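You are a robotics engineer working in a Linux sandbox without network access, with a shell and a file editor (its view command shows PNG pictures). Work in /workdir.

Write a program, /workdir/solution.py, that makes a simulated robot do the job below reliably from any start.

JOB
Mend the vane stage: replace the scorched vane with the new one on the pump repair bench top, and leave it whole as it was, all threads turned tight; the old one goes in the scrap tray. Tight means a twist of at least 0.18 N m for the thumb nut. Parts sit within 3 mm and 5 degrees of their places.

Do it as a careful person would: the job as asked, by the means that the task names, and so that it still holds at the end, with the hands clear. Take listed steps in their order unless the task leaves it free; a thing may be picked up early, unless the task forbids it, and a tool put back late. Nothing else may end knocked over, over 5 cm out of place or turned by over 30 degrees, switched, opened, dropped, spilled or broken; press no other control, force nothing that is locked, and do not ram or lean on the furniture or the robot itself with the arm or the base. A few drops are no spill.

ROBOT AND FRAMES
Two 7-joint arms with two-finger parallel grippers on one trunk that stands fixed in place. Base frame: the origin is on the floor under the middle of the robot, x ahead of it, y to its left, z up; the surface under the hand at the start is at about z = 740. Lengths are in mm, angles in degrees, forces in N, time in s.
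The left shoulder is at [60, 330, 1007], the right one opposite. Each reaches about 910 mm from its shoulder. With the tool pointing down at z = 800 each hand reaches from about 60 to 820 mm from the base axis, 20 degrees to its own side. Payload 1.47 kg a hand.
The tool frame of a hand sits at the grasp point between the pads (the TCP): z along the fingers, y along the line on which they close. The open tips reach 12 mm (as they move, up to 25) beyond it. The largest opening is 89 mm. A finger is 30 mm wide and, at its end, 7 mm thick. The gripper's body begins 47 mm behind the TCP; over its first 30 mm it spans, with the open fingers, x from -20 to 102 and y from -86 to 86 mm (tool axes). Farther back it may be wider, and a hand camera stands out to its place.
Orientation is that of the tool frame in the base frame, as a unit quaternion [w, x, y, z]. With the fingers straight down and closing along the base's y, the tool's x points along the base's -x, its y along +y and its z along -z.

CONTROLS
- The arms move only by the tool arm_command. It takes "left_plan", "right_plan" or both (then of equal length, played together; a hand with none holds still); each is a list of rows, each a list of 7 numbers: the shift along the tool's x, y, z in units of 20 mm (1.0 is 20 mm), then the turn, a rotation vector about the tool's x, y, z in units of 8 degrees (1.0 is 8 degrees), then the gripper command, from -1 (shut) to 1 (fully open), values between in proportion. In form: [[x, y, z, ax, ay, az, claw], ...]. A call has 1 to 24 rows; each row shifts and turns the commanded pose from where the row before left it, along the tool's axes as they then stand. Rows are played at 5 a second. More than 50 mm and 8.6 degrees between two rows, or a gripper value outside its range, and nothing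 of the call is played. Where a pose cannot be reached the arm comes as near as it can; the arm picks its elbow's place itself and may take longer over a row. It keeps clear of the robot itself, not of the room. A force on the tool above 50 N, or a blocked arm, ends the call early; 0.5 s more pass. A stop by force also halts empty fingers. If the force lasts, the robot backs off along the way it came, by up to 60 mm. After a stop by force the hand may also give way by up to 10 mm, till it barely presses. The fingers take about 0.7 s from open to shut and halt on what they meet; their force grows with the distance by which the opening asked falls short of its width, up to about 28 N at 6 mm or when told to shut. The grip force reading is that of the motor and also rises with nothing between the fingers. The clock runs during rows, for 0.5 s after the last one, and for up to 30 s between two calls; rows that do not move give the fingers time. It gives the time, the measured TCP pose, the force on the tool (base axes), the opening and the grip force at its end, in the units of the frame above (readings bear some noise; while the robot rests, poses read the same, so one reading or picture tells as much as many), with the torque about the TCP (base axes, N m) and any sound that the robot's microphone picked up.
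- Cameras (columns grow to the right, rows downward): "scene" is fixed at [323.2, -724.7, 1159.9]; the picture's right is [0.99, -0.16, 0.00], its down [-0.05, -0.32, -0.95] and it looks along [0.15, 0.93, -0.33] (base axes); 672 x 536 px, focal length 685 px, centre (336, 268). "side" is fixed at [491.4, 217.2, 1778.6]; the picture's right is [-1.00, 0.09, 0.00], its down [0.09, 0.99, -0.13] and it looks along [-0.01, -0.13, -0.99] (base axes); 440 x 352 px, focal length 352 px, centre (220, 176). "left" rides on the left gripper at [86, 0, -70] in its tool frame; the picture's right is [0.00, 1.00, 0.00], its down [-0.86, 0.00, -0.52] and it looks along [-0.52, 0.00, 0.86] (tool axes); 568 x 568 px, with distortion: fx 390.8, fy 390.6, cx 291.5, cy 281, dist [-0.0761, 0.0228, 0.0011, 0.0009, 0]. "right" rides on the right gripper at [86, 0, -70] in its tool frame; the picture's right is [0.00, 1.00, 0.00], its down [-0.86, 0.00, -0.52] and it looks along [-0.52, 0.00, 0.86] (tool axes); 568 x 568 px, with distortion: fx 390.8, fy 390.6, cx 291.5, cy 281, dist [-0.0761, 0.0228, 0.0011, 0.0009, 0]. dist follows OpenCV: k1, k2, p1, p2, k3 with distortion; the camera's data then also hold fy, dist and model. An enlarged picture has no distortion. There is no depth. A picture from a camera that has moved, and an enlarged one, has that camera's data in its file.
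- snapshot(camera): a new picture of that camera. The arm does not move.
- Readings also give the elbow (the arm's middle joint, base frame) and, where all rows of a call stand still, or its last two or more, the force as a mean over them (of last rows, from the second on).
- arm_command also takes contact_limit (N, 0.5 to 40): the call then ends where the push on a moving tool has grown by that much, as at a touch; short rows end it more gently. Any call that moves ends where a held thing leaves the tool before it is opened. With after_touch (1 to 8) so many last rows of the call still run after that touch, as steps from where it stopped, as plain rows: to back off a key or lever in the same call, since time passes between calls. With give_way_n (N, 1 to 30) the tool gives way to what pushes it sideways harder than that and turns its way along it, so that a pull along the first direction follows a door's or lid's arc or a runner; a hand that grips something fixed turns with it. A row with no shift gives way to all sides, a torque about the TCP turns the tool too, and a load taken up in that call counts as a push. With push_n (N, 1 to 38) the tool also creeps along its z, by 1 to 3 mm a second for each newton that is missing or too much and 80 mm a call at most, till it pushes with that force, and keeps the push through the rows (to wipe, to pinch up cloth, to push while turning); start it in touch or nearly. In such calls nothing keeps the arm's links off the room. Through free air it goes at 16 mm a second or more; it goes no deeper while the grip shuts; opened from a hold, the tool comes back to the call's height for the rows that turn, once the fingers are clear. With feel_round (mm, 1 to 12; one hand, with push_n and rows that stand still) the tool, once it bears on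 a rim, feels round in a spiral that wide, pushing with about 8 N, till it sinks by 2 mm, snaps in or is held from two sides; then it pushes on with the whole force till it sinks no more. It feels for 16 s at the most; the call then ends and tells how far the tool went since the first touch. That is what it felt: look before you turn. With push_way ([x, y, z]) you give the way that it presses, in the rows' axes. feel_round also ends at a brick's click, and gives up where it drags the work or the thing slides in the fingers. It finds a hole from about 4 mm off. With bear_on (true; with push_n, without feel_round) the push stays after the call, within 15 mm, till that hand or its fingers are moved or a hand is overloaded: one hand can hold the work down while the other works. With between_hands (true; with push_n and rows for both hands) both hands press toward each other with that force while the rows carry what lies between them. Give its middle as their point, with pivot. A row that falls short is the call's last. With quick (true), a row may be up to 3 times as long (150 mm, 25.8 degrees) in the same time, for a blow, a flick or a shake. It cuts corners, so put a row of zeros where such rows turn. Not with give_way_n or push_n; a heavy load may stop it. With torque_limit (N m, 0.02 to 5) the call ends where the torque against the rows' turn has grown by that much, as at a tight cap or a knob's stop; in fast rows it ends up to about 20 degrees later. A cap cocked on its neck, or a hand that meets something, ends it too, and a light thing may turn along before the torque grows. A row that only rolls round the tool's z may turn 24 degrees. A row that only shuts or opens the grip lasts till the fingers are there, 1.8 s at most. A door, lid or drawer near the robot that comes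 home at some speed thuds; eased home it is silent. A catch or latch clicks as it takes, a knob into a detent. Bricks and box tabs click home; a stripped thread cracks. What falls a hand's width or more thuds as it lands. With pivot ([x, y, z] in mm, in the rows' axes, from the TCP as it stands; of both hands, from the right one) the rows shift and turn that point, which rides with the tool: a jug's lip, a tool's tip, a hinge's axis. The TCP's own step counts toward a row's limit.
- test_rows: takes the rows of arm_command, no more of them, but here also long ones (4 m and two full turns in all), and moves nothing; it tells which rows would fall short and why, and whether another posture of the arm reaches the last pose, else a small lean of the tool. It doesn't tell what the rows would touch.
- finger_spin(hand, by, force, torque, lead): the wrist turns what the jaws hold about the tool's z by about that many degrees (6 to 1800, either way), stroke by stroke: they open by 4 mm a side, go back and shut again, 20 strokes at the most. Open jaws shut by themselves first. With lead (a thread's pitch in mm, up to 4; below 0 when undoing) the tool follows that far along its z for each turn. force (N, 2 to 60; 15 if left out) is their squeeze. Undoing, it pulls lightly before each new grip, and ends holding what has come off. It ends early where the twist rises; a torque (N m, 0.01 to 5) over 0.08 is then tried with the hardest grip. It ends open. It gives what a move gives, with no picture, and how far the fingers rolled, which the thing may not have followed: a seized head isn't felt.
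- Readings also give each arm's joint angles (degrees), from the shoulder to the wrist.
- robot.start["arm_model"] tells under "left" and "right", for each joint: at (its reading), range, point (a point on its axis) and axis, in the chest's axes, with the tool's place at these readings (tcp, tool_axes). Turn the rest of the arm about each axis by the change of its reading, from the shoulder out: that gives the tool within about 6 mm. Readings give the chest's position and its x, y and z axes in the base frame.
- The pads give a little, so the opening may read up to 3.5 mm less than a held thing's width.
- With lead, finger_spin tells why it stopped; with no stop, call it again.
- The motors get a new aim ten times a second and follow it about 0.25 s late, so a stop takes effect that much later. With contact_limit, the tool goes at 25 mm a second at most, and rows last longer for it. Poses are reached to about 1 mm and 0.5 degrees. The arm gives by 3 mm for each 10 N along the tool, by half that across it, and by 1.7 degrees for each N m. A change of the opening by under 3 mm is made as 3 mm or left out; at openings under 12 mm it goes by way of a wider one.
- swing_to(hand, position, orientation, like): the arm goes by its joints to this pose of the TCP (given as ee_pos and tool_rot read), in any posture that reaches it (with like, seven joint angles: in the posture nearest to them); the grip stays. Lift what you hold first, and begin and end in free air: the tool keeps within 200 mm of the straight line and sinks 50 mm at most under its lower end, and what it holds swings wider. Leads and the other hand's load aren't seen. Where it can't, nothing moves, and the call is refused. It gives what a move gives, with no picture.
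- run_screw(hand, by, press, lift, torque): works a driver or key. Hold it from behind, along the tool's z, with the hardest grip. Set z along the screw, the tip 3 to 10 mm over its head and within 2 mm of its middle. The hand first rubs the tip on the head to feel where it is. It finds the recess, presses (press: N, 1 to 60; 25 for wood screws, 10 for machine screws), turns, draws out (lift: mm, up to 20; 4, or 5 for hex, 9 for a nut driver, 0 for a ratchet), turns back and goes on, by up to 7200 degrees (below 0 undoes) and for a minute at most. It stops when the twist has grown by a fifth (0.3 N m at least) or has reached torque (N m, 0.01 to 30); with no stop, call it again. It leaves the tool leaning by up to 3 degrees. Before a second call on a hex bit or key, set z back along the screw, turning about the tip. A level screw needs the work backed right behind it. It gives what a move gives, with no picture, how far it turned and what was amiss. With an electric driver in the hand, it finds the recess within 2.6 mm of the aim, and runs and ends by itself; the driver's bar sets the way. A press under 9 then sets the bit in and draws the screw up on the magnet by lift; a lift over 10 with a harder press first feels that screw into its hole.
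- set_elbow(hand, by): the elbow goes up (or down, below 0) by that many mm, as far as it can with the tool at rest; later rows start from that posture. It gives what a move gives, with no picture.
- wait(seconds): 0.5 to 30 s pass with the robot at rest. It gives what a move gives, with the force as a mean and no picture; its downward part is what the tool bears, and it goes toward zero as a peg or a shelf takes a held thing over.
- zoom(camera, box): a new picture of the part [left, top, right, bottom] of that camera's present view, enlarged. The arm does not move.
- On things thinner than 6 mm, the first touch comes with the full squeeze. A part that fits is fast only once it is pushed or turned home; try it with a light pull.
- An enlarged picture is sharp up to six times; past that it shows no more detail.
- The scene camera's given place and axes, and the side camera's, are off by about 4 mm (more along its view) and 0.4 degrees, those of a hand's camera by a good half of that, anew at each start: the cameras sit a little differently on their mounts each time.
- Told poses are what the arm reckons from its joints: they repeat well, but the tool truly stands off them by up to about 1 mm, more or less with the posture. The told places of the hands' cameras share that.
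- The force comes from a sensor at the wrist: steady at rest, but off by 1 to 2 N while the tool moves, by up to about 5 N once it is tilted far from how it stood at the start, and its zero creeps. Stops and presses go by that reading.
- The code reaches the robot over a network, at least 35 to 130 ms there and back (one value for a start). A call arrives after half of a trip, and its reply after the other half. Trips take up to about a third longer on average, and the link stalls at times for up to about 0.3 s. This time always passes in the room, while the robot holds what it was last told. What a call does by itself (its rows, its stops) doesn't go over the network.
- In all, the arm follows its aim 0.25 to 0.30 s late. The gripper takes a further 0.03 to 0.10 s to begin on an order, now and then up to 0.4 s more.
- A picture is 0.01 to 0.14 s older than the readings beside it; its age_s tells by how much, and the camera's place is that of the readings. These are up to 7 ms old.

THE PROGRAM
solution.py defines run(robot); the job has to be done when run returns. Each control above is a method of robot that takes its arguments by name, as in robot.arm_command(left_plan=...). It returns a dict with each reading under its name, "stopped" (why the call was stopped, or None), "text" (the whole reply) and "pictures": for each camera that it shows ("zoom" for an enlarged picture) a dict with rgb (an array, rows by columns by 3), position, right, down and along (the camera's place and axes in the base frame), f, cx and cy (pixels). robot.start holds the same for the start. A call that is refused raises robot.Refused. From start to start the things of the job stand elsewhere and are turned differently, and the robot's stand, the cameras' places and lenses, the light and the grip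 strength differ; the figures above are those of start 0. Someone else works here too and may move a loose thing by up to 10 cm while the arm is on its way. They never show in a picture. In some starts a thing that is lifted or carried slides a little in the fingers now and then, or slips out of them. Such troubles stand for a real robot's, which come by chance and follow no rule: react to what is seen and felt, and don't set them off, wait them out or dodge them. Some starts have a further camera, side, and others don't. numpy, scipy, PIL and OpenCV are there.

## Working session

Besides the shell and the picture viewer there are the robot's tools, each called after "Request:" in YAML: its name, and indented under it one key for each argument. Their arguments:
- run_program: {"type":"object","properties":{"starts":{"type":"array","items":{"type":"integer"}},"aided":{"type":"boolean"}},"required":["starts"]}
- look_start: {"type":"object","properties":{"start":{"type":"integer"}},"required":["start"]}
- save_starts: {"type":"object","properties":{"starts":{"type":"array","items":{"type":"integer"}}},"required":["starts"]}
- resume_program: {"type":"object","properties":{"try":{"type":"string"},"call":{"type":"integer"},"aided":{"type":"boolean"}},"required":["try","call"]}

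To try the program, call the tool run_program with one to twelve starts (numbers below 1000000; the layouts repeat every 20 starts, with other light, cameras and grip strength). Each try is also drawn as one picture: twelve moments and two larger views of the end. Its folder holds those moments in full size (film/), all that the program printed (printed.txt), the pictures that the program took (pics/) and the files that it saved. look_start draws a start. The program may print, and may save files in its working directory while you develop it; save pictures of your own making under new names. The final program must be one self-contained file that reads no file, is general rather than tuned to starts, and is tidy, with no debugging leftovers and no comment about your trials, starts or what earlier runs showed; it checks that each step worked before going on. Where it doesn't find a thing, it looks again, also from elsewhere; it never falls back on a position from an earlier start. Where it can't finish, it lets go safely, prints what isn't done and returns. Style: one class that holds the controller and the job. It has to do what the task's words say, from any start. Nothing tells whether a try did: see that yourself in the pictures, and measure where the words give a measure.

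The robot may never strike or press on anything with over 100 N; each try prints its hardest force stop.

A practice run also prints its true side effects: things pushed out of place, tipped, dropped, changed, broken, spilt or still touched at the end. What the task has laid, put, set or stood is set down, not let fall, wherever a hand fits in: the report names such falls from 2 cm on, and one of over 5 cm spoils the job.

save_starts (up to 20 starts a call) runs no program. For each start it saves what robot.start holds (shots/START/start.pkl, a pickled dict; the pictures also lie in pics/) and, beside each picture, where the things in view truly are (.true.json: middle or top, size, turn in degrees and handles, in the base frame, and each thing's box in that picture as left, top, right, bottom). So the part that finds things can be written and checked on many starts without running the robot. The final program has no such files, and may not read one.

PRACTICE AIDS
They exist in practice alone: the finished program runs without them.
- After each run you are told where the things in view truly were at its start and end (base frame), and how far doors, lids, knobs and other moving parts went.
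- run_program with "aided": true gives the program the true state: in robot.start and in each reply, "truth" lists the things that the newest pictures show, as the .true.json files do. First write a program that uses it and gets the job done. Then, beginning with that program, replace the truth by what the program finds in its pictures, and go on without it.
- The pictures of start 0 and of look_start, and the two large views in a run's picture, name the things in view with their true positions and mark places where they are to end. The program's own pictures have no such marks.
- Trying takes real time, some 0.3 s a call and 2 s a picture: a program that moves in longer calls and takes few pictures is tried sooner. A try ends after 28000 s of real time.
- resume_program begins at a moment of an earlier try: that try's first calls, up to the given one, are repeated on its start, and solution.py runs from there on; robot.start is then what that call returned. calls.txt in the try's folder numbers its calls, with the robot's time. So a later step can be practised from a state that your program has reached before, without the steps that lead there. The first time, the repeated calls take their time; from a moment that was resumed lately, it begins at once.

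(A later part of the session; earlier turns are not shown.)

```bash
cd /workdir && sed -n 520,960p dev/p2_job.py
```

```text
            raise Unfinished("the vane stage could not be measured")
        for part in (*self.nuts, self.cover, self.ring):
            part.pose = self.stage @ part.seat

    def tray_in(self, view, around):
        """The scrap tray in a picture, or None."""
        middle = frame(*around[:2, 3], self.bench + 22)
        image, seen = view.plan(middle, 300, 2)
        mask = cv2.morphologyEx((colours(image)["yellow"] & seen).astype(np.uint8), cv2.MORPH_OPEN, np.ones((3, 3)))
        outlines = cv2.findContours(mask, cv2.RETR_EXTERNAL, cv2.CHAIN_APPROX_SIMPLE)[0]
        if not outlines:
            return None
        (y, x), sides, angle = cv2.minAreaRect(max(outlines, key=cv2.contourArea))
        if not (55 < max(sides) < 85 and 40 < min(sides) < 68):
            return None
        return at_height(middle, self.bench) @ frame(2 * x - 300, 2 * y - 300, 0, 90 * (sides[0] > sides[1]) - angle)

    def find_tray(self, view):
        around = self.tray if self.tray is not None else frame(50, 250) @ frame(*self.stage[:3, 3])
        tray = self.tray_in(view, around)
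        for view in self.outlooks(around) if tray is None else ():
            tray = self.tray_in(view, around)
            if tray is not None:
                break
        if tray is None:
            raise Unfinished("the scrap tray was not found")
        self.tray = tray

    def find_new_vane(self):
        around = frame(60, -250, 4) @ frame(*self.stage[:3, 3])
        for view in self.outlooks(around):
            self.new.pose = self.part_in(view, self.new, around, 150)
            if self.new.pose is not None and self.locate(self.new):
                self.holder = frame(z=-4) @ self.new.pose
                return
        raise Unfinished("the new vane was not found")

    def part_in(self, view, part, around, half):
        """An upright part at the height of a pose and near it, or None."""
        yaws = range(0, 180, 6) if part.period == 180 else [0]
        spread = (3, 3, 0.3, 0, 0, 5 if part.period == 180 else 0)
        best, best_score = None, 0.55
        for guess in search(view, part.edges, frame(*around[:3, 3]), half, yaws):
            pose, _, score = fit([view], part.edges, guess, spread)
            if view.share(part.colour, apply(pose, part.face)) > 0.2 and score > best_score:
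                best, best_score = pose, score
        return best

    def handiest(self, part, pose):
        """Of the poses in which an upright part looks the same, the one in which the hand gets at it best."""
        def merit(option):
            tool = option @ part.hold
            turn = wrap(yaw_of(tool) - yaw_of(self.aim[self.hand]))
            room = self.room(apply(tool, gripper(part.opening)), part).min()
            return min(room, 12) - self.strain(tool) - 0.03 * abs(turn)
        return max((pose @ frame(yaw=turn) for turn in range(0, 360, part.period)), key=merit)

    def hover(self, part, pose):
        """Bring the open hand over a pose of a part, where the camera sees it."""
        arrived = self.travel(frame(z=50) @ pose @ part.hold)
        if self.reading("grip_width") < 45:
            self.grip(max(part.opening, 50))
        return arrived

    def locate(self, part):
        """Hover over a part and measure where it is. Tells whether it stands upright where it was left."""
        if part.lost or part.pose[2, 2] < 0.999:
            return False
        for _ in range(2):
            guess = self.handiest(part, part.pose)
            self.hover(part, guess)
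            pose = self.part_in(self.look(apply(guess, (0, 0, 15)), part.size + 25), part, guess, 18)
            if pose is None:
                return False
            turn = wrap(yaw_of(pose) - yaw_of(guess), part.period)
            part.pose = frame(*pose[:3, 3], yaw_of(guess) + turn)
            if gap(pose, guess) < 8 and abs(turn) < 15:
                break
        return True

    def seen_at(self, part, pose, spread):
        """Hover over a pose. Gives the part's pose if it is seen near there, else None."""
        self.hover(part, pose)
        view = self.look(apply(pose, (0, 0, 15)), part.size * 1.2 + 14)
        found, _, score = fit([view], part.edges, pose, spread, reaches=(4, 3, 2, 1.2, 0.7))
        return found if score > 0.5 and view.share(part.colour, apply(found, part.face)) > 0.2 else None

    def look_round(self, point, height, radius=0):
        """Pictures of a point from four sides."""
        spot = frame(*point[:2], self.bench + height)
        side = -1 if self.wind(self.aim[self.hand]) < 0 else 1
        self.travel(frame(z=30) @ self.aim[self.hand])
        self.grip(89)
        views = []
        for turn in (130, 45, -45, -130):
            tool = spot @ frame(yaw=self.bearing(spot) + side * turn) @ frame(25) @ DOWN
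            out = tool[:2, 3] - SHOULDER[self.hand]
            tool[:2, 3] -= out * max(1 - REACH / np.linalg.norm(out), 0)
            self.travel(tool)
            views.append(self.look(point, radius) if radius else self.look())
        return views

    def likely_points(self, views, part, around, half=330):
        """Where these pictures agree on a part's colour that none of the known things accounts for."""
        rotor, flange = (self.stage, (30, 24, 46, 75, 0)), (self.stage, STAGE_BLOCKS[2])
        nuts = [(other.pose, other.blocks[0]) for other in self.nuts if other is not part]
        alike = {"yellow": [(self.tray, TRAY_BLOCK), *nuts],
                 "orange": [(self.tray, TRAY_BLOCK), (self.stage @ frame(21), (11, 3, 70, 75, 0)), *nuts],
                 "white": [rotor, flange, (self.holder, HOLDER_BLOCKS[0])],
                 "dark": [rotor, *nuts], "red": []}[part.colour]
        for view in views:
            for pose, (length, width, bottom, top, _) in alike:
                view.hide(apply(pose, box_corners((-length - 2, length + 2), (-width - 2, width + 2), (bottom, top))))
        ticks, heights = np.arange(-half, half + 1, 3.0), self.bench + np.arange(6, 105, 8)
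        points = np.stack(np.meshgrid(ticks + around[0], ticks + around[1], heights, indexing="ij"), -1)
        behind = points[..., :1, 0] > self.stage[0, 3] + LEAFLET
        floor = np.where(behind, self.bench, self.floor(points[:, :, :1], max(part.size / 2, 8), part))
        bare = (self.floor(points[:, :, 0], 12, part) == self.bench) & (points[..., 0, 0] > self.stage[0, 3] - FRONT)

        def signs(image):
            if part is self.old:
                return np.maximum(score_marks(image)[::3, ::3], 0.3 * bare * sharp_marks(image)[::3, ::3])
            return colours(image)[part.colour][::3, ::3]

        evidence = []
        for height in heights:
            maps = [view.plan(frame(*around[:2], height), half, 1.0) for view in views]
            votes = sum(signs(image) * seen[::3, ::3] for image, seen in maps)
            agreed = (votes / (sum(seen[::3, ::3] for _, seen in maps) + 0.7)).astype(np.float32) ** 2
            evidence.append(cv2.GaussianBlur(agreed, (0, 0), part.size / 6))
        evidence = np.dstack(evidence) * (points[..., 2] < floor + 30) * (points[..., 0] > TRUNK - 50)
        evidence /= (1 + np.linalg.norm(points[..., :2] - around[:2], axis=-1) / 200) * (1 + 3 * behind)
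        found = []
        while len(found) < 3 and evidence.max() > 0.004:
            found.append(points[np.unravel_index(evidence.argmax(), evidence.shape)])
            evidence[np.linalg.norm(points[..., :2] - found[-1][:2], axis=-1) < part.size + 20] = 0
        return found

    def pose_in(self, views, part, point):
        """The pose of a part that lies anyhow near a point, or None."""
        floors = {self.bench, float(self.floor(point, 0, part))}
        colour, best_score = ("drab", 0.6) if part is self.old else (part.colour, 0.48)
        best, rng = None, np.random.default_rng(0)
        for _ in range(3):
            for guess in search_anyhow(views, part.rims, colour, point, floors, rng) if best_score < 0.7 else ():
                pose, _, score = fit(views, part.rims, guess, (2, 2, 2, 5, 5, 5), reaches=(2, 1.2, 0.7))
                if score > best_score and not self.sunk(part, pose):
                    best, best_score = self.settled(part, pose, min(6, 120 / part.size)), score
        return best

    def sunk(self, part, pose):
        """Whether a pose has a part deep in the bench or in the stage's foot."""
        points = apply(pose, part.rims[:, :3])
        side, _ = outside(STAGE_BLOCKS[0], apply(np.linalg.inv(self.stage), points))
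        return points[:, 2].min() < self.bench - 5 or ((side < -5) & (points[:, 2] < self.bench + 1)).any()

    def seek(self, part):
        """Find a part that has gone astray, however it lies: first where it was lost, then all over the bench."""
        lost, top = part.pose[:3, 3], apply(self.stage, (0, 0, 90))
        part.pose, part.lost, self.astray = None, False, part
        for around in (lost, *(top + (-100, y, 0) for y in (-220, 220, 0, -420, 420))):
            self.use_for(frame(*around), self.hand)
            points = self.likely_points(self.look_round(around, 230), part, around)
            if around is lost and np.linalg.norm((lost - top)[:2]) < 90:
                points.insert(1, top)
            for point in points:
                self.use_for(frame(*point), self.hand)
                views = self.look_round(point, max(point[2] - self.bench + 135, 165), part.size + 32)
                part.pose = self.pose_in(views, part, point)
                if part.pose is not None:
                    return
        raise Unfinished(f"the {part.name} was not found")

    # Handling parts

    def reach_for(self, part, tool):
        """Bring the open fingers down around an upright part. Tells whether they got there."""
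        if not self.travel(frame(z=50) @ tool):
            return False
        self.play(self.rows_grip(part.opening) + self.rows_to(frame(z=30) @ tool))
        self.settle(frame(z=22) @ tool)
        if self.feel_to(tool) < 2:
            self.settle(tool)
            return True
        self.rise(35)
        return False

    def close_on(self, part, pose, grip):
        """Shut the fingers on two faces of a part. Tells whether they hold it."""
        opening = self.reading("grip_width")
        self.grip(0)
        if not -4.5 < self.reading("grip_width") - grip.width < 3:
            self.grip(opening)
            self.feel_to(self.aim[self.hand] @ frame(z=-40))
            return False
        faces = between(self.tool(), pose @ grip.pose)
        side = np.sign(faces[1, 1])
        square = Rotation.align_vectors([(0, side, 0)], [faces[:3, 1]])[0].as_matrix()
        if part in (self.old, self.new):
            faces[:3, :3] = square @ faces[:3, :3]
        faces[1, 3] = self.pad_offset[self.hand]
        self.held, self.grasp, self.width = part, faces @ np.linalg.inv(grip.pose), grip.width
        return True

    def take(self, part, pose, hold):
        """Take an upright part and lift it clear of what it stands on. Tells whether that worked."""
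        return self.reach_for(part, pose @ hold) and self.close_on(part, pose, part.grips[0]) and self.lift()

    def lift(self, force=14):
        """Draw the held part up off the stage, or back off the bench; let it go if it is held back."""
        part, tool = self.held, self.aim[self.hand]
        points = apply(tool, self.load())
        foot = points[:, 2].min()
        if foot > self.bench + 40:
            target = frame(z=max(self.floor(points, 3, part).max() + 4 - foot, 8)) @ tool
        else:
            target = tool @ frame(z=-14 - 50 * np.hypot(*tool[:2, 2]))
        if self.feel_to(target, force) < 3:
            return True
        self.feel_to(tool)
        self.release(tool @ self.grasp)
        return False

    def fetch(self, part):
        """Take a part from where it stands. If that fails, see that it stands somewhere for the next try."""
        if self.locate(part) and self.take(part, part.pose, part.hold):
            return True
        self.recover(part)
        return False

    def tool_for(self, pose):
        """The pose of the tool that brings the held part to a pose."""
        return pose @ np.linalg.inv(self.grasp)

    def check_grasp(self):
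        """Look at a part that is held upright, which may have slid and turned between the pads."""
        part, pose = self.held, self.tool() @ self.grasp
        view = self.look(apply(pose, (0, 0, 12)), part.size * 1.3 + 14)
        spread = (2, 0.5, 2, 0.3, 3, 1.5 if part.period == 180 else 0)
        for guess in (pose @ frame(z=-slide, yaw=turn) for slide in (0, 6, 12) for turn in (0, -4, 4)):
            found, _, score = fit([view], part.edges, guess, spread, reaches=(5, 3, 2, 1.2, 0.7))
            if score > 0.75:
                self.grasp = between(self.tool(), found)
                self.pad_offset[self.hand] = apply(self.grasp, (0, 0, part.hold[2, 3] - 15))[1]
                return

    def release(self, pose):
        """Let the held part go at a pose, and draw the hand up."""
        part, self.held = self.held, None
        part.pose, part.lost = pose, False
        self.grip(min(self.width + 12, 89))
        self.rise(50)

    @staticmethod
    def righting(part, grasp):
        """The way down in the tool's frame that holds a part most nearly upright, and the lean that is left."""
        options = []
        for foot in (-grasp[:3, 2], grasp[:3, 2])[:1 + part.either_way_up]:
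            down = sloped(np.clip(np.degrees(np.arctan2(-foot[0], foot[2])), *TILTS),
                          np.clip(np.degrees(np.arcsin(np.clip(foot[1], -1, 1))), -20, 20))
            options.append((down, float(np.degrees(np.arccos(min(down @ foot, 1))))))
        return min(options, key=lambda option: option[1])

    def way_down(self):
        """The way down in the tool's frame that stands the held part upright; the present one if there is none."""
        down, lean = self.righting(self.held, self.grasp)
        return down if lean < self.held.totter else -self.aim[self.hand][2, :3]

    def set_down_poses(self, hands):
        """Poses of the tool that set the held part down on a free place that these hands reach, the best first.

        A part that has to be set down again is given a new place.
        """
        part, now = self.held, self.aim[self.hand]
        down = self.way_down()
        load, hand = self.load(), gripper(max(part.opening, min(self.width + 12, 89)))
        middle = apply(self.grasp, part.middle)
        spots = [frame(*spot) for spot in box_corners(range(-180, 31, 15), range(-210, 211, 15), (0,))
                 + self.stage[:3, 3] if all(self.within_reach(frame(*spot), name) for name in hands)]
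        drawbacks = [0.25 * max(TRUNK + 90 - spot[0, 3], 0) + 8 * sum(gap(spot, place) < 40 for place in part.places)
                     for spot in spots]
        options = []
        for turn in range(-180, 180, 30):
            tool = hanging(down, yaw_of(now) + turn)
            tool[:3, 3] = -apply(tool, middle) * (1, 1, 0) + (0, 0, (load @ down).max())
            tools = np.array(spots) @ tool
            room = np.minimum(self.room(apply(tools, load[::2]), part).min(axis=1),
                              self.room(apply(tools, hand), part).min(axis=1) + 15)
            options += [(0.1 * gap(tool, now) + 0.05 * abs(turn) + self.strain(tool) - 0.4 * min(free, 42) + drawback,
                         tool) for tool, free, drawback in zip(tools, room, drawbacks) if free > 22]
        return [tool for _, tool in sorted(options, key=lambda option: option[0])]

    def park(self, for_hand=None, plan=None):
        """Set the held part down on the bench, upright if the grasp allows, and where a plan for it costs least."""
        part, tools = self.held, self.set_down_poses({self.hand, for_hand or self.hand})
        if plan:
            tools = sorted(apart(tools, 30, 25), key=lambda tool: plan(part, tool @ self.grasp)[0])
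        for tool in apart(tools, 60, 4):
            if self.travel(frame(z=LOOSE + 7) @ tool) and 0.5 < self.feel_to(frame(z=-4) @ tool, force=4) < 22:
                pose = frame(z=self.bench - apply(self.tool(), self.load())[:, 2].min()) @ self.tool() @ self.grasp
                part.places += (pose,)
                return self.release(self.settled(part, pose, part.totter))
        raise Unfinished(f"no place was found for the {part.name}")

    def settled(self, part, pose, lean):
        """A part's pose with its z upward if it is the same either way up, and level if it stands on the bench."""
        if part.either_way_up and pose[2, 2] < 0:
            pose = pose @ frame(*2 * part.middle) @ DOWN
        if pose[2, 2] > np.cos(np.radians(lean)) and apply(pose, part.rims[:, :3])[:, 2].min() < self.bench + 3.5:
            pose = frame(*apply(pose, part.middle)[:2], self.bench, yaw_of(pose))
        return pose

    def parked(self, part):
        """Whether a part is seen to stand upright on the bench."""
        return abs(part.pose[2, 3] - self.bench) < 2 and self.locate(part)

    def holds(self, part, grip, tool):
        """Ways to take a part by two faces with the tool turned thus: poses, and their merits apart from room."""
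        tip, down, hand = finger_length(grip.width), -tool[2, :3], gripper(grip.opening)
        step = 1.5 if min(grip.half) < 4 and grip.width < 40 else 3
        shifts = box_corners(np.arange(-27, 28, step), (0,), np.arange(-tip - 15, 0, step))
        face = box_corners(np.linspace(-1, 1, 7), (0,), np.linspace(-1, 1, 13)) * (grip.half[0], 0, grip.half[1])
        on_pad = apply(between(tool, part.pose @ grip.pose), face) - shifts[:, None]
        area = ((abs(on_pad[..., 0]) < 14.5) & (on_pad[..., 2] < tip - 0.5)).mean(axis=1) * 4 * np.prod(grip.half)
        points = apply(between(tool, part.pose), part.rims[:, :3])
        merits = np.sqrt(area.clip(0, 70)) * 1.5 - 8 * (1 - down[2]) - 15 * abs(down[1]) - self.strain(tool)
        upright, lean = self.righting(part, between(tool, part.pose))
        if lean < part.totter and part is not self.old:
            fall = (hand @ upright).max() + shifts @ upright - (points @ upright).max()
            merits += 25 - 5 * lean / part.totter - (fall + 2).clip(0, 20)
        lowest = tool[2, 3] - (hand @ down).max() - shifts @ down
        good = (area > 12) & (lowest > self.bench + 0.5)
        return np.array([tool @ frame(*shift) for shift in shifts[good]]), merits[good]

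    def failures(self, tool):
        """How often a tool that is turned much like this has failed on the part in hand."""
        return sum(abs(step_of(between(tool, failed))[3:]).max() < 12 for failed in self.failed_holds)

    def best_hold(self, part):
        """The best way to take a part that lies anyhow: the faces and the pose of the tool; None if there is none."""
        options = []
        for grip in part.grips:
            faces, hand = part.pose @ grip.pose, gripper(grip.opening)
            for across in (faces[:3, 1], -faces[:3, 1]) if abs(faces[2, 1]) < 0.65 else ():
                ahead = np.cross(across, (0, 0, -1)) / np.hypot(*across[:2])
                plumb = frame(*faces[:3, 3])
                plumb[:3, :3] = np.column_stack([ahead, across, np.cross(ahead, across)])
                for pitch in range(TILTS[0], TILTS[1] + 1, 15):
                    tools, merits = self.holds(part, grip, plumb @ nudge([0, 0, 0, 0, pitch, 0]))
                    if len(tools):
                        room = self.room(apply(tools, hand))
                        merits -= ((3 - room).clip(0, 6) ** 2).sum(axis=1) / 12 + 15 * self.failures(tools[0])
                        options += [(merits[i], grip, tools[i]) for i in np.flatnonzero(room.min(axis=1) > 0)]
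        for _, grip, tool in sorted(options, key=lambda option: -option[0])[:600]:
            way_in = np.array([tool @ frame(z=-back) for back in range(4, 45, 4)])
            pads = box_corners(range(-15, 16, 3), (-grip.width / 2, grip.width / 2), range(0, 25, 6))
            caught = part in (self.old, self.new) and self.room(apply(tool, pads), part).min() < -1
            if not caught and self.room(apply(way_in, gripper(grip.opening))).min() > -1:
                return grip, tool
        return None

    def pick_up(self, part):
        """Take a part however it lies, and lift it. Tells whether that worked; if it has no room, it is given some."""
        hold = self.best_hold(part) if len(self.failed_holds) % 3 < 2 else None
        if hold is None:
            self.draw_out(part)
            return False
        grip, tool = hold
        self.failed_holds.append(tool)
        self.grip(grip.opening)
        if not self.feel_in(tool, 45, 2):
            return False
        if not (self.close_on(part, part.pose, grip) and self.lift()):
            return False
        self.failed_holds.clear()
        return True

    def feel_in(self, tool, run, slack):
        """Come to a pose along the fingers and by touch. Backs off, and tells so, if more than a slack is left."""
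        before = tool @ frame(z=-run)
        if not self.travel(before) or self.feel_to(before) > 3:
            return False
        self.settle(before)
        short = self.feel_to(tool @ frame(z=2), force=4) - 2
        if short > slack:
            self.feel_to(before)
        elif short > -1.5:
            self.move(frame(z=0.7) @ self.tool())
        return short <= slack

    def draw_out(self, part):
        """Press the shut fingers on a part, and draw it to where it has more room."""
        def clearance(tools, way):
            return np.min([self.room(apply(tools, gripper(0)) + far * way, part).min(axis=1)
                           for far in (0, 10, 20, 30)], axis=0)

        rims = apply(part.pose, part.rims[::2, :3])
        top = frame(*apply(part.pose, part.middle)[:2], rims[:, 2].max())
        tools = np.array([top @ corner_hold(0, 0, yaw, pitch) @ frame(x, y) for yaw in range(0, 360, 15)
                          for pitch, x in ((0, -15), (5, 0), (25, 0), (45, 0), (60, 0)) for y in (0, -4, 4)])
        costs = np.array([self.strain(tool) + 15 * self.failures(tool) for tool in tools])
        costs += 10 * (2 - clearance(tools, np.array([0, 0, 1]))).clip(0)
        best = np.argsort(costs)[:120]
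        tools, costs, options = tools[best], costs[best], []
        for heading in np.radians(range(0, 360, 20)):
            way = np.array([np.cos(heading), np.sin(heading), 0])
            clear = clearance(tools, way)
            merits = 3 * clear.clip(None, 4) - 30 * (clear < 0) - costs
            gain = sum(self.room(rims + far * way + (0, 0, 7), part).clip(None, 25).mean() for far in (10, 20, 30))
            options.append((merits.max() + gain, way, tools[merits.argmax()]))
        _, way, tool = max(options, key=lambda option: option[0])
        self.failed_holds.append(tool)
        self.grip(0)
        if self.travel(frame(z=30) @ tool) and 0.5 < self.feel_to(frame(z=-12) @ tool, force=4) < 16:
            start = self.aim[self.hand]
            self.play([self.row(np.r_[3 * way @ start[:3, :3], 0, 0, 0])] * 10, push_n=4,
                      push_way=[float(value) for value in -start[2, :3]])
            self.aim[self.hand] = self.tool()
            part.pose = frame(*30 * way) @ part.pose
        self.feel_to(self.aim[self.hand] @ frame(z=-40))

    def awkward(self, part, opening, tools):
        """The cost of a run of tool poses at a part: their strain and their want of room. From 100 on it won't do."""
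        room = self.room(apply(np.array(tools), gripper(opening)), part).min()
        return 2 * np.mean([self.strain(tool) for tool in tools]) - 0.3 * min(room, 30) + 120 * (room < 6)

    def roll_plan(self, part, pose):
        """The best way to roll over a cover that lies on its knob: its cost, its sense, and the hold on the rim."""
        options = []
        for turn in (60, 75, 90, 105, 120, 240, 255, 270, 285, 300):
            for side in (-1, 1):
                tool = (frame(*apply(pose, part.middle)[:2], self.bench, yaw_of(pose) + turn) @ frame(-21.8, 0, 17.1)
                        @ DOWN @ nudge([0, 0, 0, 0, 55, 0]) @ frame(z=-finger_length(24), yaw=90 * side))
                run = (tool @ frame(z=-30), tool, frame(z=40) @ tool @ frame(yaw=180), tool @ frame(z=-50, yaw=180))
                options.append((self.awkward(part, 24, run), side, tool))
        return min(options, key=lambda option: option[0])

    def turn_over(self, part):
        """Take the cover by its rim as it lies on its knob, roll it over and lay it down. Tells whether it did."""
        cost, side, tool = self.roll_plan(part, part.pose)
        if cost > 100 or abs(apply(part.pose, part.middle)[2] - self.bench - 20.5) > 3:
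```

```bash
cd /workdir && sed -n 960,1382p dev/p2_job.py
```

```text
        if cost > 100 or abs(apply(part.pose, part.middle)[2] - self.bench - 20.5) > 3:
            return False
        self.grip(24)
        if not self.feel_in(tool, 30, 5):
            return False
        self.grip(0)
        upward = tool[:3, 1] * np.sign(tool[2, 1])
        self.move(frame(*24 * upward) @ tool)
        self.rise(40)
        self.play(self.rows_round(180 * side))
        self.feel_to(frame(z=-60) @ self.aim[self.hand], force=3)
        self.grip(24)
        self.move(self.aim[self.hand] @ frame(z=-50))
        part.pose = frame(*apply(tool, (0, 0, 48))[:2], self.bench, yaw_of(part.pose))
        return True

    def recover(self, part):
        """Find a part that could not be seen or taken. Unless it stands well in a new place, set it down anew."""
        hand, before, lost = self.hand, part.pose, part.lost
        self.seek(part)
        tool = self.handiest(part, part.pose) @ part.hold
        ready = ((lost or gap(before, part.pose) > 10) and part.pose[2, 2] > 0.999
                 and abs(part.pose[2, 3] - self.bench) < 2 and self.within_reach(part.pose, hand)
                 and self.room(apply(tool, gripper(part.opening)), part).min() > 3)
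        upset = part.pose[2, 2] < -0.98
        with suppress(Lost):
            if not (ready or upset and self.turn_over(part)) and self.pick_up(part):
                self.park(hand, self.roll_plan if upset else None)
        self.use(hand)

    def probe(self, seat, tries, force=6):
        """Lower the held part on to its seat, at one offset after the other till it gets there."""
        start = self.tool()[2, 3] - self.tool_for(seat)[2, 3]
        for x, y in tries:
            tool = self.tool_for(seat @ frame(x, y))
            self.settle(frame(z=start) @ tool)
            height = self.feel_to(frame(z=-3) @ tool, force) - 3
            if height < 2.5:
                return True
            start = min(start, height + 2)
            self.rise(2)
        return False

    def onto_studs(self, seat):
        """Bring the held part down over the studs. If it does not go on, it is set aside again."""
        entry = frame(z=self.bench + STUD_TOP - seat[2, 3]) @ seat
        if self.travel(frame(z=14) @ self.tool_for(entry)):
            self.check_grasp()
            self.move(frame(z=5) @ self.tool_for(entry))
            if self.probe(seat, [(0, 0), (1.3, 0), (-1.3, 0), (0, 1.3), (0, -1.3), (2.6, 0), (-2.6, 0)]):
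                return True
        if self.lift():
            self.park()
        return False

    def seat_of(self, part):
        """A part's place on the stage, turned the way that suits the wrist."""
        options = [self.stage @ part.seat @ frame(yaw=yaw) for yaw in range(0, 360, part.period)]
        return min(options, key=lambda seat: abs(self.wind(self.tool_for(seat) if self.held is part else seat)))

    # The thumb nuts

    def nut_pose(self, part, rise, wind):
        """The pose of a nut on its stud, turned so that the wrist that holds it is wound this far."""
        seat = self.stage @ part.seat
        return frame(*seat[:2, 3], seat[2, 3] + rise, self.bearing(seat) + wind)

    def nut_rise(self, part):
        """Look how far a nut on its stud stands above the cover. None if it is not there."""
        seat = self.nut_pose(part, 0, np.clip(self.wind(self.aim[self.hand]), -STROKE / 2, STROKE / 2))
        self.hover(part, seat)
        view = self.look(apply(seat, (0, 0, 15)), 28)
        fits = [fit([view], part.edges, frame(z=rise) @ seat, (0.3, 0.3, 2, 0, 0, 0)) for rise in (0, 3, 6)]
        pose, _, score = max(fits, key=lambda result: result[2])
        if score > 0.5 and view.share(part.colour, apply(pose, part.face)) > 0.2:
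            part.pose = pose
            return pose[2, 3] - seat[2, 3]
        return None

    def regrip(self, part, rise, wind):
        """Let a nut on its stud go and roll the wrist. Gives the rows that take it again."""
        tool = self.nut_pose(part, rise, wind) @ part.hold
        rows = self.rows_grip(part.opening) + self.rows_round(wind - self.wind(self.aim[self.hand]))
        self.play(rows + self.rows_to(tool))
        return (self.rows_true() if self.miss() > 0.65 else []) + self.rows_grip(0)

    def stroke(self, part, rise, angle, **limits):
        """Turn a nut on its stud with a new grip, following the thread. Tells whether it went all the way."""
        rows = self.regrip(part, rise, -angle / 2)
        turned = self.play(rows + self.rows_round(angle, PITCH * angle / 360), **limits)
        if abs(self.reading("grip_width") - part.grips[0].width) > 4:
            raise Lost
        return turned

    def unscrew(self, part, rise):
        """Turn a nut off its stud and lift it. Tells whether it came off."""
        if not self.reach_for(part, self.nut_pose(part, rise, -STROKE / 2) @ part.hold):
            return False
        for height in np.arange(min(rise, THREAD), THREAD + 0.4, PITCH * STROKE / 360):
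            self.stroke(part, height, STROKE)
        return self.close_on(part, self.nut_pose(part, THREAD, STROKE / 2), part.grips[0]) and self.lift(force=6)

    def flip_hold(self, pose, yaw, pitch, height):
        """The pose of a pitched tool that holds a nut by its axis, with its middle at a height over a place."""
        return frame(*pose[:2, 3], self.bench + height, yaw) @ DOWN @ nudge([0, 0, 0, 0, pitch, 0]) @ frame(10, 0, -22)

    def flip_plan(self, part, pose):
        """The best way to turn over a nut that stands at a pose: its cost and the tool's yaw."""
        def run(yaw):
            low, high = self.flip_hold(pose, yaw, 60, 7), self.flip_hold(pose, yaw, -22, 13)
            return low @ frame(z=-30), low, self.flip_hold(pose, yaw, 20, 13), high
        return min((self.awkward(part, part.opening, run(yaw)), yaw) for yaw in range(0, 360, 15))

    def flip(self, part):
        """Turn a nut on the bench over: tip it on to its rim, take it anew, and tip it on."""
        def tool(pitch, height):
            return self.flip_hold(part.pose, yaw, pitch, height)

        def tip(first, last, height):
            self.play([row for pitch in np.linspace(first, last, 12) for row in self.rows_to(tool(pitch, height))])

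        _, yaw = self.flip_plan(part, part.pose)
        self.grip(part.opening)
        if not self.feel_in(tool(60, 7), 30, 2):
            return
        self.grip(0)
        tip(60, -22, 20)
        self.feel_to(tool(-22, 10), force=3)
        self.grip(32)
        tip(-22, 60, 14.5)
        self.settle(tool(60, 13))
        self.grip(0)
        tip(60, -15, 20)
        self.feel_to(tool(-15, 5), force=3)
        self.grip(part.opening)
        self.rise(50)

    def take_back(self, part):
        """Lift a held nut that finds no thread off its stud: it is upside down, and is turned over."""
        if self.lift(force=6):
            self.park(plan=self.flip_plan)
            if self.parked(part):
                self.flip(part)

    def onto_thread(self, part):
        """Lower the held nut on to its stud. Tells whether it has come to rest on the thread."""
        turn = yaw_of(self.tool() @ self.grasp) - yaw_of(self.tool())
        start = self.nut_pose(part, THREAD, np.clip(self.wind(self.tool()), -STROKE / 2, STROKE / 2) + turn)
        if not self.onto_studs(start):
            return False
        if between(start, self.tool() @ self.grasp)[2, 3] < -1.8:
            self.take_back(part)
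            return False
        part.pose, self.held = start, None
        return True

    def run_down(self, part, rise):
        """Turn a nut down its stud till the twist rises."""
        for height in np.arange(rise, -2.5, -PITCH * STROKE / 360):
            if not self.stroke(part, max(height, 0.3), -STROKE, torque_limit=0.1) and height < 1.5:
                return True
        return False

    def twist(self):
        return float(self.reading("wrist_torque")[2])

    def tighten(self, part):
        """Turn a seated nut on in small steps till the twist is high enough."""
        best = 0.0
        for _ in range(3):
            rows = self.regrip(part, 0, 40)
            zero = self.twist()
            self.play(rows)
            twists = []
            while len(twists) < 20 and best < TIGHT:
                self.play(self.rows_round(-4))
                twists.append(self.twist() - zero)
                best = max(best, float(np.median(([0, 0] + twists)[-3:])))
            if best > 0.8 * TIGHT:
                return True
        return False

    # The vanes

    def slot_in(self, view, guesses):
        """The open stage in a picture, with x from the slot to the sound vane; or None."""
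        pose, _, score = max((fit([view], OPEN_EDGES, guess, (1, 1, 0, 0, 0, 1)) for guess in guesses),
                             key=lambda result: result[2])
        return pose if score > 0.5 else None

    def find_slot(self, part):
        """Look at the open stage, and choose the hold on a vane that suits this arm. Gives the vane's seat."""
        middle, slot = apply(self.stage, (0, 0, 80)), None
        for height, turn in ((150, 0), (150, 180), (190, 90)):
            if slot is None:
                self.travel(frame(z=height - 46) @ self.seat_of(self.ring) @ frame(yaw=turn) @ DOWN)
                self.grip(64)
                slot = self.slot_in(self.look(middle, 68), (self.stage, self.stage @ frame(yaw=180)))
        if slot is None:
            raise Unfinished("the rotor was not found")
        self.rotor_sides = (np.sign(between(self.stage, slot)[0, 0]),)
        part.hold = min(VANE_HOLDS, key=lambda hold: self.strain(slot @ part.seat @ hold))
        self.hover(part, slot @ part.seat)
        closer = self.slot_in(self.look(middle, 68), [slot])
        return (slot if closer is None else closer) @ part.seat

    def vane_at(self, part, seat):
        """Hover over the slot. Tells whether a vane stands in it or just before it, and notes its pose if so."""
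        self.hover(part, seat)
        view = self.look(apply(seat, (0, 0, 25)), 30)
        fits = [fit([view], part.edges, seat @ frame(x), (2, 1, 0, 0, 0, 4)) for x in (0, -4, -8, -12)]
        pose, _, score = max(fits, key=lambda result: result[2])
        there = score > 0.7 and view.share(part.colour, apply(pose, part.face)) > 0.6
        if there:
            part.pose, part.lost = pose, False
        return there

    def out_of_slot(self, part, seat):
        """Take a vane that stands in or before its slot, where the fingers pass between the rotor and the stud."""
        return self.take(part, part.pose, frame(between(part.pose, seat)[0, 3]) @ part.hold)

    def into_slot(self, seat):
        """Lower the held vane into its slot. If it does not go in, it is set aside again."""
        tries = [(0, 0), (0, 0.9), (0, -0.9), (-1, 0), (-2, 0), (-1, 1.8), (-1, -1.8)]
        if self.travel(frame(z=36) @ self.tool_for(seat)) and self.probe(seat, tries, force=3):
            self.release(seat)
        elif self.lift():
            self.park()

    def pose_in_tray(self):
        """The pose of the tool that sets the held vane down in the middle of the tray."""
        def cost(tool):
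            turn = wrap(yaw_of(tool) - yaw_of(self.aim[self.hand]))
            return self.strain(tool) + 0.03 * abs(turn) - self.room(apply(tool, gripper(20)), self.held).min()

        down, middle = self.way_down(), apply(self.grasp, self.held.middle)
        height = self.bench + 4 + (np.vstack([self.load(), gripper(self.width)]) @ down).max()
        tools = [hanging(down, yaw) for yaw in range(0, 360, 15)]
        return min((frame(*(self.tray[:3, 3] - apply(tool, middle))[:2], height) @ tool for tool in tools), key=cost)

    def scrap(self):
        """Set the held vane down in the tray, once that is seen to be still under the hand."""
        inside = box_corners(range(-52, 53, 4), range(-36, 37, 4), (4,))
        if self.tray[0, 3] > self.tool()[0, 3] + 60:
            self.travel(frame(self.tool()[0, 3] - self.tray[0, 3], 0, LOOSE + 7) @ self.pose_in_tray())
        for _ in range(4):
            tray, tool = self.tray, self.pose_in_tray()
            if not self.travel(frame(z=LOOSE + 7) @ tool):
                continue
            view = self.look()
            view.hide(apply(self.tool(), self.load()))
            if view.share("yellow", apply(tray, inside)) < 0.8:
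                self.find_tray(view)
            if gap(tray, self.tray) < 10 and self.travel(frame(z=LOOSE + 7) @ tool):
                self.feel_to(frame(z=-30) @ tool, force=3)
                return self.release(self.tool() @ self.grasp)
        self.park("left")

    def scrapped(self):
        """Whether something as drab and as large as the scorched vane is seen in the tray."""
        if gap(self.old.pose, self.tray) > 120:
            return False
        self.use_for(self.tray, self.hand)
        self.travel(frame(z=60) @ self.aim[self.hand])
        self.grip(89)
        self.travel(frame(*self.tray[:2, 3], self.bench + 190, yaw_of(self.aim[self.hand])) @ DOWN)
        self.find_tray(self.look())
        image, seen = self.look(apply(self.tray, (0, 0, 10)), 85).plan(self.tray @ frame(z=20), 56, 1)
        return (colours(image)["drab"] & seen)[:, 15:-15].sum() > 50

    # The steps of the job

    def undo(self, part):
        """Turn a nut off its stud and lay it aside."""
        self.use_for(self.stage @ part.seat, "right")
        for _ in range(TRIES):
            with suppress(Lost):
                rise = self.nut_rise(part)
                if rise is None:
                    self.recover(part)
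                elif self.unscrew(part, rise):
                    self.park()
            if self.parked(part):
                return
        raise Unfinished("a thumb nut does not come off")

    def take_off(self, part):
        """Lift a part off the studs and lay it aside."""
        self.use_for(self.stage, "right")
        for _ in range(TRIES):
            if self.parked(part):
                return
            with suppress(Lost):
                if self.fetch(part):
                    self.check_grasp()
                    self.park()
        raise Unfinished(f"the {part.name} does not come off")

    def take_out_vane(self):
        part = self.old
        self.use("left")
        part.pose = seat = self.find_slot(part)
        for _ in range(TRIES):
            self.use("left")
            with suppress(Lost):
                taken = self.vane_at(part, seat) and self.out_of_slot(part, seat)
                if not taken:
                    self.seek(part)
                    beside, _ = outside(TRAY_BLOCK, apply(between(self.tray, part.pose), part.middle))
                    taken = beside > -7 and self.pick_up(part)
                if taken:
                    self.scrap()
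            if self.scrapped():
                return
        raise Unfinished("the scorched vane is not in the scrap tray")

    def put_in_vane(self):
        part = self.new
        self.use("right")
        seat = self.find_slot(part)
        for _ in range(TRIES):
            with suppress(Lost):
                if not self.vane_at(part, seat):
                    if self.fetch(part):
                        self.into_slot(seat)
                    continue
                off = step_of(between(seat, part.pose))
                if np.linalg.norm(off[:3]) < 1.3 and abs(off[5]) < 3:
                    return
                if self.out_of_slot(part, seat):
                    self.park()
                else:
                    self.recover(part)
        raise Unfinished("the new vane is not in its slot")

    def put_on(self, part):
        """Bring a part from the bench down over the studs."""
        for _ in range(TRIES):
            self.use_for(self.stage, "right")
            with suppress(Lost):
                if self.fetch(part) and self.onto_studs(self.seat_of(part)):
                    self.release(self.seat_of(part))
            seat = self.seat_of(part)
            pose = self.seen_at(part, seat, (1, 1, 1, 1, 1, 1))
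            if pose is not None:
                part.pose = pose
                off = step_of(between(seat, pose))
                if np.linalg.norm(off[:3]) < 2.5 and np.linalg.norm(off[3:5]) < 3:
                    return
            if part is self.ring:       # it may have upset the new vane
                self.take_off(part)
                self.put_in_vane()
        raise Unfinished(f"the {part.name} is not in its place")

    def screw_on(self, part):
        """Put a nut on its stud, run it down and tighten it."""
        self.use_for(self.stage @ part.seat, "right")
        rise = None
        for _ in range(TRIES):
            tight = False
            with suppress(Lost):
                if rise is None:
                    ready, rise = self.fetch(part) and self.onto_thread(part), THREAD
                else:
                    ready = self.reach_for(part, self.nut_pose(part, rise, STROKE / 2) @ part.hold)
                if ready and self.run_down(part, rise):
                    tight = self.tighten(part)
                elif ready and self.close_on(part, self.nut_pose(part, 0, -STROKE / 2), part.grips[0]):
                    self.take_back(part)
            self.grip(part.opening)
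            rise = self.nut_rise(part)
            if tight and rise is not None and rise < 1:
                return
        raise Unfinished("a thumb nut is not tight")

    def get_ready(self):
        self.find_stage()
        self.use("left")
        self.survey()
        self.find_tray(self.first_views["left"])
        self.stages["right"] = self.stage
        self.use("right")
        self.survey()
        self.find_new_vane()

    def let_go(self):
        """Set down whatever is held, and draw the hand back."""
        with suppress(Lost, Unfinished, self.robot.Refused):
            if self.held:
                self.park()
        with suppress(Lost, self.robot.Refused):
            if self.held:
                self.feel_to(at_height(self.aim[self.hand], self.bench), force=4)
                self.release(self.tool() @ self.grasp)
        with suppress(self.robot.Refused):
            self.grip(max(self.reading("grip_width"), 45))
            self.rest()

    def mend(self):
        steps = [("find the things on the bench", self.get_ready, ()),
                 ("undo the first thumb nut", self.undo, self.nuts[:1]),
                 ("undo the second thumb nut", self.undo, self.nuts[1:]),
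                 ("take the end cover off", self.take_off, [self.cover]),
                 ("take the stator ring off", self.take_off, [self.ring]),
                 ("scrap the scorched vane", self.take_out_vane, ()),
                 ("put the new vane in", self.put_in_vane, ()),
                 ("put the stator ring on", self.put_on, [self.ring]),
                 ("put the end cover on", self.put_on, [self.cover]),
                 ("tighten the first thumb nut", self.screw_on, self.nuts[:1]),
                 ("tighten the second thumb nut", self.screw_on, self.nuts[1:])]
        for index, (_, step, parts) in enumerate(steps):
            try:
                step(*parts)
            except (Unfinished, self.robot.Refused) as reason:
                self.let_go()
                print(f"Stopped: {reason}. Not done: {', '.join(name for name, _, _ in steps[index:])}.")
                return
        self.rest()
        print("The vane stage is mended.")


def run(robot):
    VaneJob(robot).mend()
```

```bash
cd /workdir && cat dev/p3_log.py; for s in 80 98; do echo == $s; ls runs/059_start$s; grep -n -i "force\|stop" runs/059_start$s/calls.txt | head; done
```

```text
# ---- development logging (not part of the final program)
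import functools, pickle, traceback, time as _time
np.set_printoptions(precision=2, suppress=True, linewidth=200)
_Q = [0, 0, 0]; _J = [None]; _D = [0]; _N = [0]; _T = [None]; _C = [0]
def _s(v):
    if callable(v): return ''
    if isinstance(v, Part): return v.name
    if isinstance(v, Grip): return 'grip%d' % v.width
    if isinstance(v, View): return 'v%d' % getattr(v, 'n', -1)
    if isinstance(v, np.ndarray) and v.shape == (4, 4):
        t = np.degrees(v[:2, 2])
        return '<%.1f %.1f %.1f y%.1f%s>' % (*v[:3, 3], yaw_of(v), ' t%.1f,%.1f' % tuple(t) if abs(t).max() > .25 else '')
    if isinstance(v, np.ndarray): return str(v) if v.size < 13 else '[%d]' % len(v)
    if isinstance(v, (list, tuple)): return '(' + ','.join(_s(x) for x in v) + ')' if len(v) < 7 else '[%d]' % len(v)
    if isinstance(v, (float, np.floating)): return '%.2f' % v
    return str(v)
def _p(*a): print('%6.1f' % _J[0].state['time_s'], ' ' * _D[0] + ' '.join(str(x) for x in a))
def _wrap(name, enter):
    f = getattr(VaneJob, name)
    @functools.wraps(f)
    def g(self, *a, **k):
        _J[0] = self
        if enter and _D[0] == 0 and name in 'undo screw_on take_off put_on take_out_vane put_in_vane'.split():
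            _dump(self, name)
        if enter: _p('>', name, self.hand, *map(_s, a))
        _D[0] += 1
        q = name in ('vane_at', 'nut_rise', 'seen_at', 'part_in', 'pose_in', 'slot_in')
        if q: _Q[:] = 0, -1, 0
        try: r = f(self, *a, **k)
        except BaseException as e:
            _D[0] -= 1; _p('!', name, type(e).__name__, e); raise
        _D[0] -= 1
        if not enter or r is not None: _p(name, *(map(_s, a) if not enter else ()), '=', _s(r), 'q%.2f s%.2f' % tuple(_Q[:2]) if q else '', *(['at', _s(self.tool()), 'F', self.reading('ft_force'), 'w', self.reading('grip_width')] if name in ('feel_to', 'close_on') else ()))
        return r
    setattr(VaneJob, name, g)
for _n in 'undo screw_on tighten take_off put_on take_out_vane put_in_vane scrap park onto_studs into_slot release recover seek pick_up turn_over draw_out flip take_back'.split():
    if hasattr(VaneJob, _n): _wrap(_n, True)
for _n in 'slot_in measure tray_in part_in pose_in likely_points close_on lift feel_to scrapped seen_at vane_at nut_rise find_slot best_hold run_down'.split():
    if hasattr(VaneJob, _n): _wrap(_n, False)
_init = VaneJob.__init__
def _init2(self, r): _init(self, r); _J[0] = self
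VaneJob.__init__ = _init2
_travel = VaneJob.travel
def _travel2(self, t):
    r = _travel(self, t)
    if not r: _p('TRAVEL SHORT', _s(t), 'at', _s(self.tool()), 'J', self.reading('joint angles'))
    return r
VaneJob.travel = _travel2
_uw = VaneJob.unwind
def _uw2(self, *a, **k):
    j = self.reading('joint angles'); r = _uw(self, *a, **k)
    if r: _p('UNWIND', j, '->', self.reading('joint angles'), _s(self.tool()))
    return r
VaneJob.unwind = _uw2
_cg = VaneJob.check_grasp
def _cg2(self):
    global VERB
    VERB = 1; _cg(self); VERB = 0
VaneJob.check_grasp = _cg2
_look = VaneJob.look
def _look2(self, *a, **k):
    v = _look(self, *a, **k); _N[0] += 1; v.n = _N[0]
    d = dict(v.__dict__); d.pop('smooth'); d['rgb'] = cv2.imencode('.png', v.rgb)[1]; d['clear'] = cv2.imencode('.png', v.clear)[1]
    d.update(tool=self.tool(), truth=_T[0], t=self.state['time_s'], hand=self.hand, stage=self.stage, tray=self.tray, holder=self.holder, poses=[p.pose for p in (*self.nuts,self.cover,self.ring,self.old,self.new)], held=self.held and self.held.name, grasp=self.grasp)
    pickle.dump(d, open('v%03d.pkl' % v.n, 'wb'))
    if _T[0] and self.held:
        for t in _T[0]:
            if 'centre' in t and np.linalg.norm(np.array(t['centre']) - self.tool()[:3, 3]) < 45: _p('TRUE', t['name'], np.array(t['centre']) - self.tool()[:3, 3], t['yaw'], t['tilt'], t['foot_top_z'])
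    return v
VaneJob.look = _look2
_fit = fit; VERB = 0
def fit(views, edges, pose, spread, *a, **k):
    r = _fit(views, edges, pose, spread, *a, **k)
    if r[2] > _Q[0]: _Q[0] = r[2]; _Q[2] = 1
    if _J[0] and ((a and r[2] > 0.4) or VERB): _p('fit', _s(views), _s(r[0]), 'd', step_of(between(pose, r[0])), 'q%.2f' % r[2], *(['mount', step_of(r[1])] if a else ()))
    return r
_share = View.share
def _share2(self, colour, points):
    r = _share(self, colour, points)
    if _Q[2]: _Q[1] = r; _Q[2] = 0
    return r
View.share = _share2
class _Robot:
    def __init__(s, r): s._r = r; s.start = r.start; s.Refused = r.Refused
    def __getattr__(s, n):
        f = getattr(s._r, n)
        def g(**k):
            r = f(**k); _C[0] += 1
            if n in ('snapshot', 'zoom'): _T[0] = r.get('truth')
            elif _J[0]:
                h = _J[0].hand
                ex = [l for l in r['text'].split('\n') if l.strip() and not l.startswith(('left', 'right', 'chest', 'time', 'stop'))]
                F = np.linalg.norm(r[h + '_ft_force'])
                if (r['stopped'] and 'contact_limit' not in k) or ex or F > 9 or 'left the tool' in (r['stopped'] or ''): _p('#', (r['stopped'] or '')[:50], ex or '', 'F', r[h + '_ft_force'], 'w', r[h + '_grip_width'], r[h + '_ee_pos'], 'J', r[h + '_joint angles'])
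            return r
        return g
_tw = VaneJob.twist
def _tw2(self):
    v = _tw(self); print('%.2f' % v, end=' '); return v
VaneJob.twist = _tw2
_run = run
def run(robot):
    import builtins, sys
    log = open('log.txt', 'w'); out = sys.stdout; sys.stdout = log; t0 = _time.time()
    try: _run(_Robot(robot))
    except Exception: traceback.print_exc(file=log)
    finally: sys.stdout = out; log.close()
    L = open('log.txt').read().split('\n')
    print('\n'.join(l[:100] for l in L if (' ! ' in l and ' Lost' not in l) or 'Error' in l)[-500:]); print('end t', _J[0] and _J[0].state['time_s'], 'real %.0f' % (_time.time() - t0), 'short', sum('TRAVEL SHORT' in l for l in L), 'unwind', sum('UNWIND' in l for l in L), 'lost', sum(' Lost' in l for l in L), 'seek', sum('> seek' in l for l in L))
def _parts(j): return (*j.nuts, j.cover, j.ring, j.old, j.new)
def _dump(j, name):
    d = {k: v for k, v in j.__dict__.items() if k in 'aim claw mount pad_offset stages hand tray holder first_tools'.split()}
    d['_views'] = {h: v.__dict__ for h, v in j.first_views.items()}; d['_poses'] = [p.pose for p in _parts(j)]
    pickle.dump(d, open('s%04d_%s.pkl' % (_C[0], name), 'wb'))
def _resume(robot, path):
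    import glob
    path = glob.glob('/workdir/runs/' + path + '*')[0]; d = pickle.load(open(path, 'rb'))
    start = robot.start; robot.start = dict(start, pictures={h: dict(rgb=v['rgb'], f=1, cx=0, cy=0, right=(1,0,0), down=(0,1,0), along=(0,0,1), position=(0,0,0)) for h, v in d['_views'].items()})
    job = VaneJob(robot); _J[0] = job; _C[0] = int(path.split('/')[-1][1:5])
    for h, v in d.pop('_views').items(): job.first_views[h].__dict__.update(v)
    for p, q in zip(_parts(job), d.pop('_poses')): p.pose = q
    job.__dict__.update(d)
    return job
== 80
calls.txt
film
film.png
log.txt
pics
printed.txt
s0057_undo.pkl
s0132_undo.pkl
s0189_take_off.pkl
s0235_take_off.pkl
s0295_take_out_vane.pkl
s0330_put_in_vane.pkl
s0368_put_on.pkl
s0392_put_on.pkl
s0465_screw_on.pkl
s0566_screw_on.pkl
solution.py
v001.pkl
v002.pkl
v003.pkl
v004.pkl
v005.pkl
v006.pkl
v007.pkl
v008.pkl
v009.pkl
v010.pkl
v011.pkl
v012.pkl
v013.pkl
v014.pkl
v015.pkl
v016.pkl
v017.pkl
v018.pkl
v019.pkl
v020.pkl
v021.pkl
v022.pkl
v023.pkl
v024.pkl
v025.pkl
v026.pkl
v027.pkl
v028.pkl
v029.pkl
v030.pkl
v031.pkl
v032.pkl
v033.pkl
v034.pkl
v035.pkl
v036.pkl
v037.pkl
v038.pkl
v039.pkl
v040.pkl
v041.pkl
v042.pkl
v043.pkl
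v044.pkl
v045.pkl
v046.pkl
v047.pkl
v048.pkl
v049.pkl
v050.pkl
v051.pkl
v052.pkl
v053.pkl
v054.pkl
v055.pkl
v056.pkl
v057.pkl
v058.pkl
v059.pkl
v060.pkl
v061.pkl
v062.pkl
v063.pkl
v064.pkl
v065.pkl
v066.pkl
v067.pkl
v068.pkl
v069.pkl
v070.pkl
v071.pkl
v072.pkl
v073.pkl
v074.pkl
v075.pkl
v076.pkl
v077.pkl
v078.pkl
v079.pkl
v080.pkl
v081.pkl
v082.pkl
v083.pkl
v084.pkl
v085.pkl
v086.pkl
v087.pkl
== 98
calls.txt
film
film.png
log.txt
pics
printed.txt
s0061_undo.pkl
s0102_undo.pkl
s0171_take_off.pkl
s0231_take_off.pkl
s0292_take_out_vane.pkl
s0329_put_in_vane.pkl
s0365_put_on.pkl
s0448_put_on.pkl
s0473_screw_on.pkl
s0524_screw_on.pkl
solution.py
v001.pkl
v002.pkl
v003.pkl
v004.pkl
v005.pkl
v006.pkl
v007.pkl
v008.pkl
v009.pkl
v010.pkl
v011.pkl
v012.pkl
v013.pkl
v014.pkl
v015.pkl
v016.pkl
v017.pkl
v018.pkl
v019.pkl
v020.pkl
v021.pkl
v022.pkl
v023.pkl
v024.pkl
v025.pkl
v026.pkl
v027.pkl
v028.pkl
v029.pkl
v030.pkl
v031.pkl
v032.pkl
v033.pkl
v034.pkl
v035.pkl
v036.pkl
v037.pkl
v038.pkl
v039.pkl
v040.pkl
v041.pkl
v042.pkl
v043.pkl
v044.pkl
v045.pkl
v046.pkl
v047.pkl
v048.pkl
v049.pkl
v050.pkl
v051.pkl
v052.pkl
v053.pkl
v054.pkl
v055.pkl
v056.pkl
v057.pkl
v058.pkl
v059.pkl
v060.pkl
v061.pkl
v062.pkl
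v063.pkl
v064.pkl
v065.pkl
v066.pkl
v067.pkl
v068.pkl
v069.pkl
v070.pkl
v071.pkl
v072.pkl
v073.pkl
v074.pkl
v075.pkl
v076.pkl
v077.pkl
v078.pkl
v079.pkl
v080.pkl
v081.pkl
v082.pkl
v083.pkl
v084.pkl
v085.pkl
v086.pkl
v087.pkl
v088.pkl
v089.pkl
v090.pkl
v091.pkl
```

```bash
cd /workdir && for s in 80 98; do echo == $s; cat runs/059_start$s/printed.txt | tail -8; grep -n " # " runs/059_start$s/log.txt | cut -c1-260 | head -30; done
```

```text
== 80
 156.7   ! DROPPED thumb nut d22 at rel [ -0.4  -74.52 103.  ]
 414.4   ! DROPPED stator ring d169 at rel [ -89.62 -141.17   37.15]
 614.2   ! DROPPED end cover d31 at rel [-91.75 146.48  36.54]
end t 951.6 real 486 short 0 unwind 2 lost 4 seek 4
64: 340.7   # stopped in row 10 (right hand): the held thing lef  F [-0.7, -0.4, 0.0] w 0.0 [339.7, 217.3, 813.1] J [41.8, 40.5, 26.9, 90.2, -21.5, 54.0, -14.5]
188: 833.8   # stopped in row 5 (right hand): the torque grew by   F [-1.6, 1.3, 0.8] w 26.0 [444.3, 2.8, 850.6] J [13.5, 17.8, 28.9, 117.3, -11.4, 47.7, -72.4]
204: 931.7   # stopped in row 4 (right hand): the torque grew by   F [0.2, -1.0, 0.1] w 24.8 [445.1, 101.2, 850.1] J [19.8, 32.1, 33.8, 99.0, -21.0, 55.3, -80.0]
== 98
 314.3   ! DROPPED end cover d146 at rel [ -90.94 -128.81   37.68]
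 413.2   ! DROPPED stator ring d115 at rel [-121.59   14.53   53.55]
 592.0   ! DROPPED stator ring d32 at rel [-113.7    13.98   53.14]
end t 980.6 real 548 short 0 unwind 4 lost 4 seek 4
31: 243.2   # stopped in row 7 (right hand): the held thing left  F [-1.1, 0.0, 0.0] w 0.0 [362.7, 81.9, 806.9] J [20.7, 24.8, 34.5, 118.1, -20.3, 42.6, -91.7]
75: 407.4   #  ['heard: thud'] F [-0.8, -1.1, 0.3] w 88.3 [324.8, -34.0, 819.8] J [-10.4, 1.9, 58.4, 143.2, -2.8, 35.7, -39.7]
182: 782.7   # stopped in row 5 (right hand): the torque grew by   F [-0.7, -0.5, 0.4] w 25.6 [445.4, -98.2, 850.1] J [10.9, 6.3, 20.3, 130.8, -3.3, 43.3, -81.8]
222: 965.2   # stopped in row 6 (right hand): the torque grew by   F [-0.2, 0.1, 0.4] w 25.0 [445.7, 0.7, 850.3] J [18.9, 16.9, 22.9, 117.4, -8.9, 47.4, -70.0]
```

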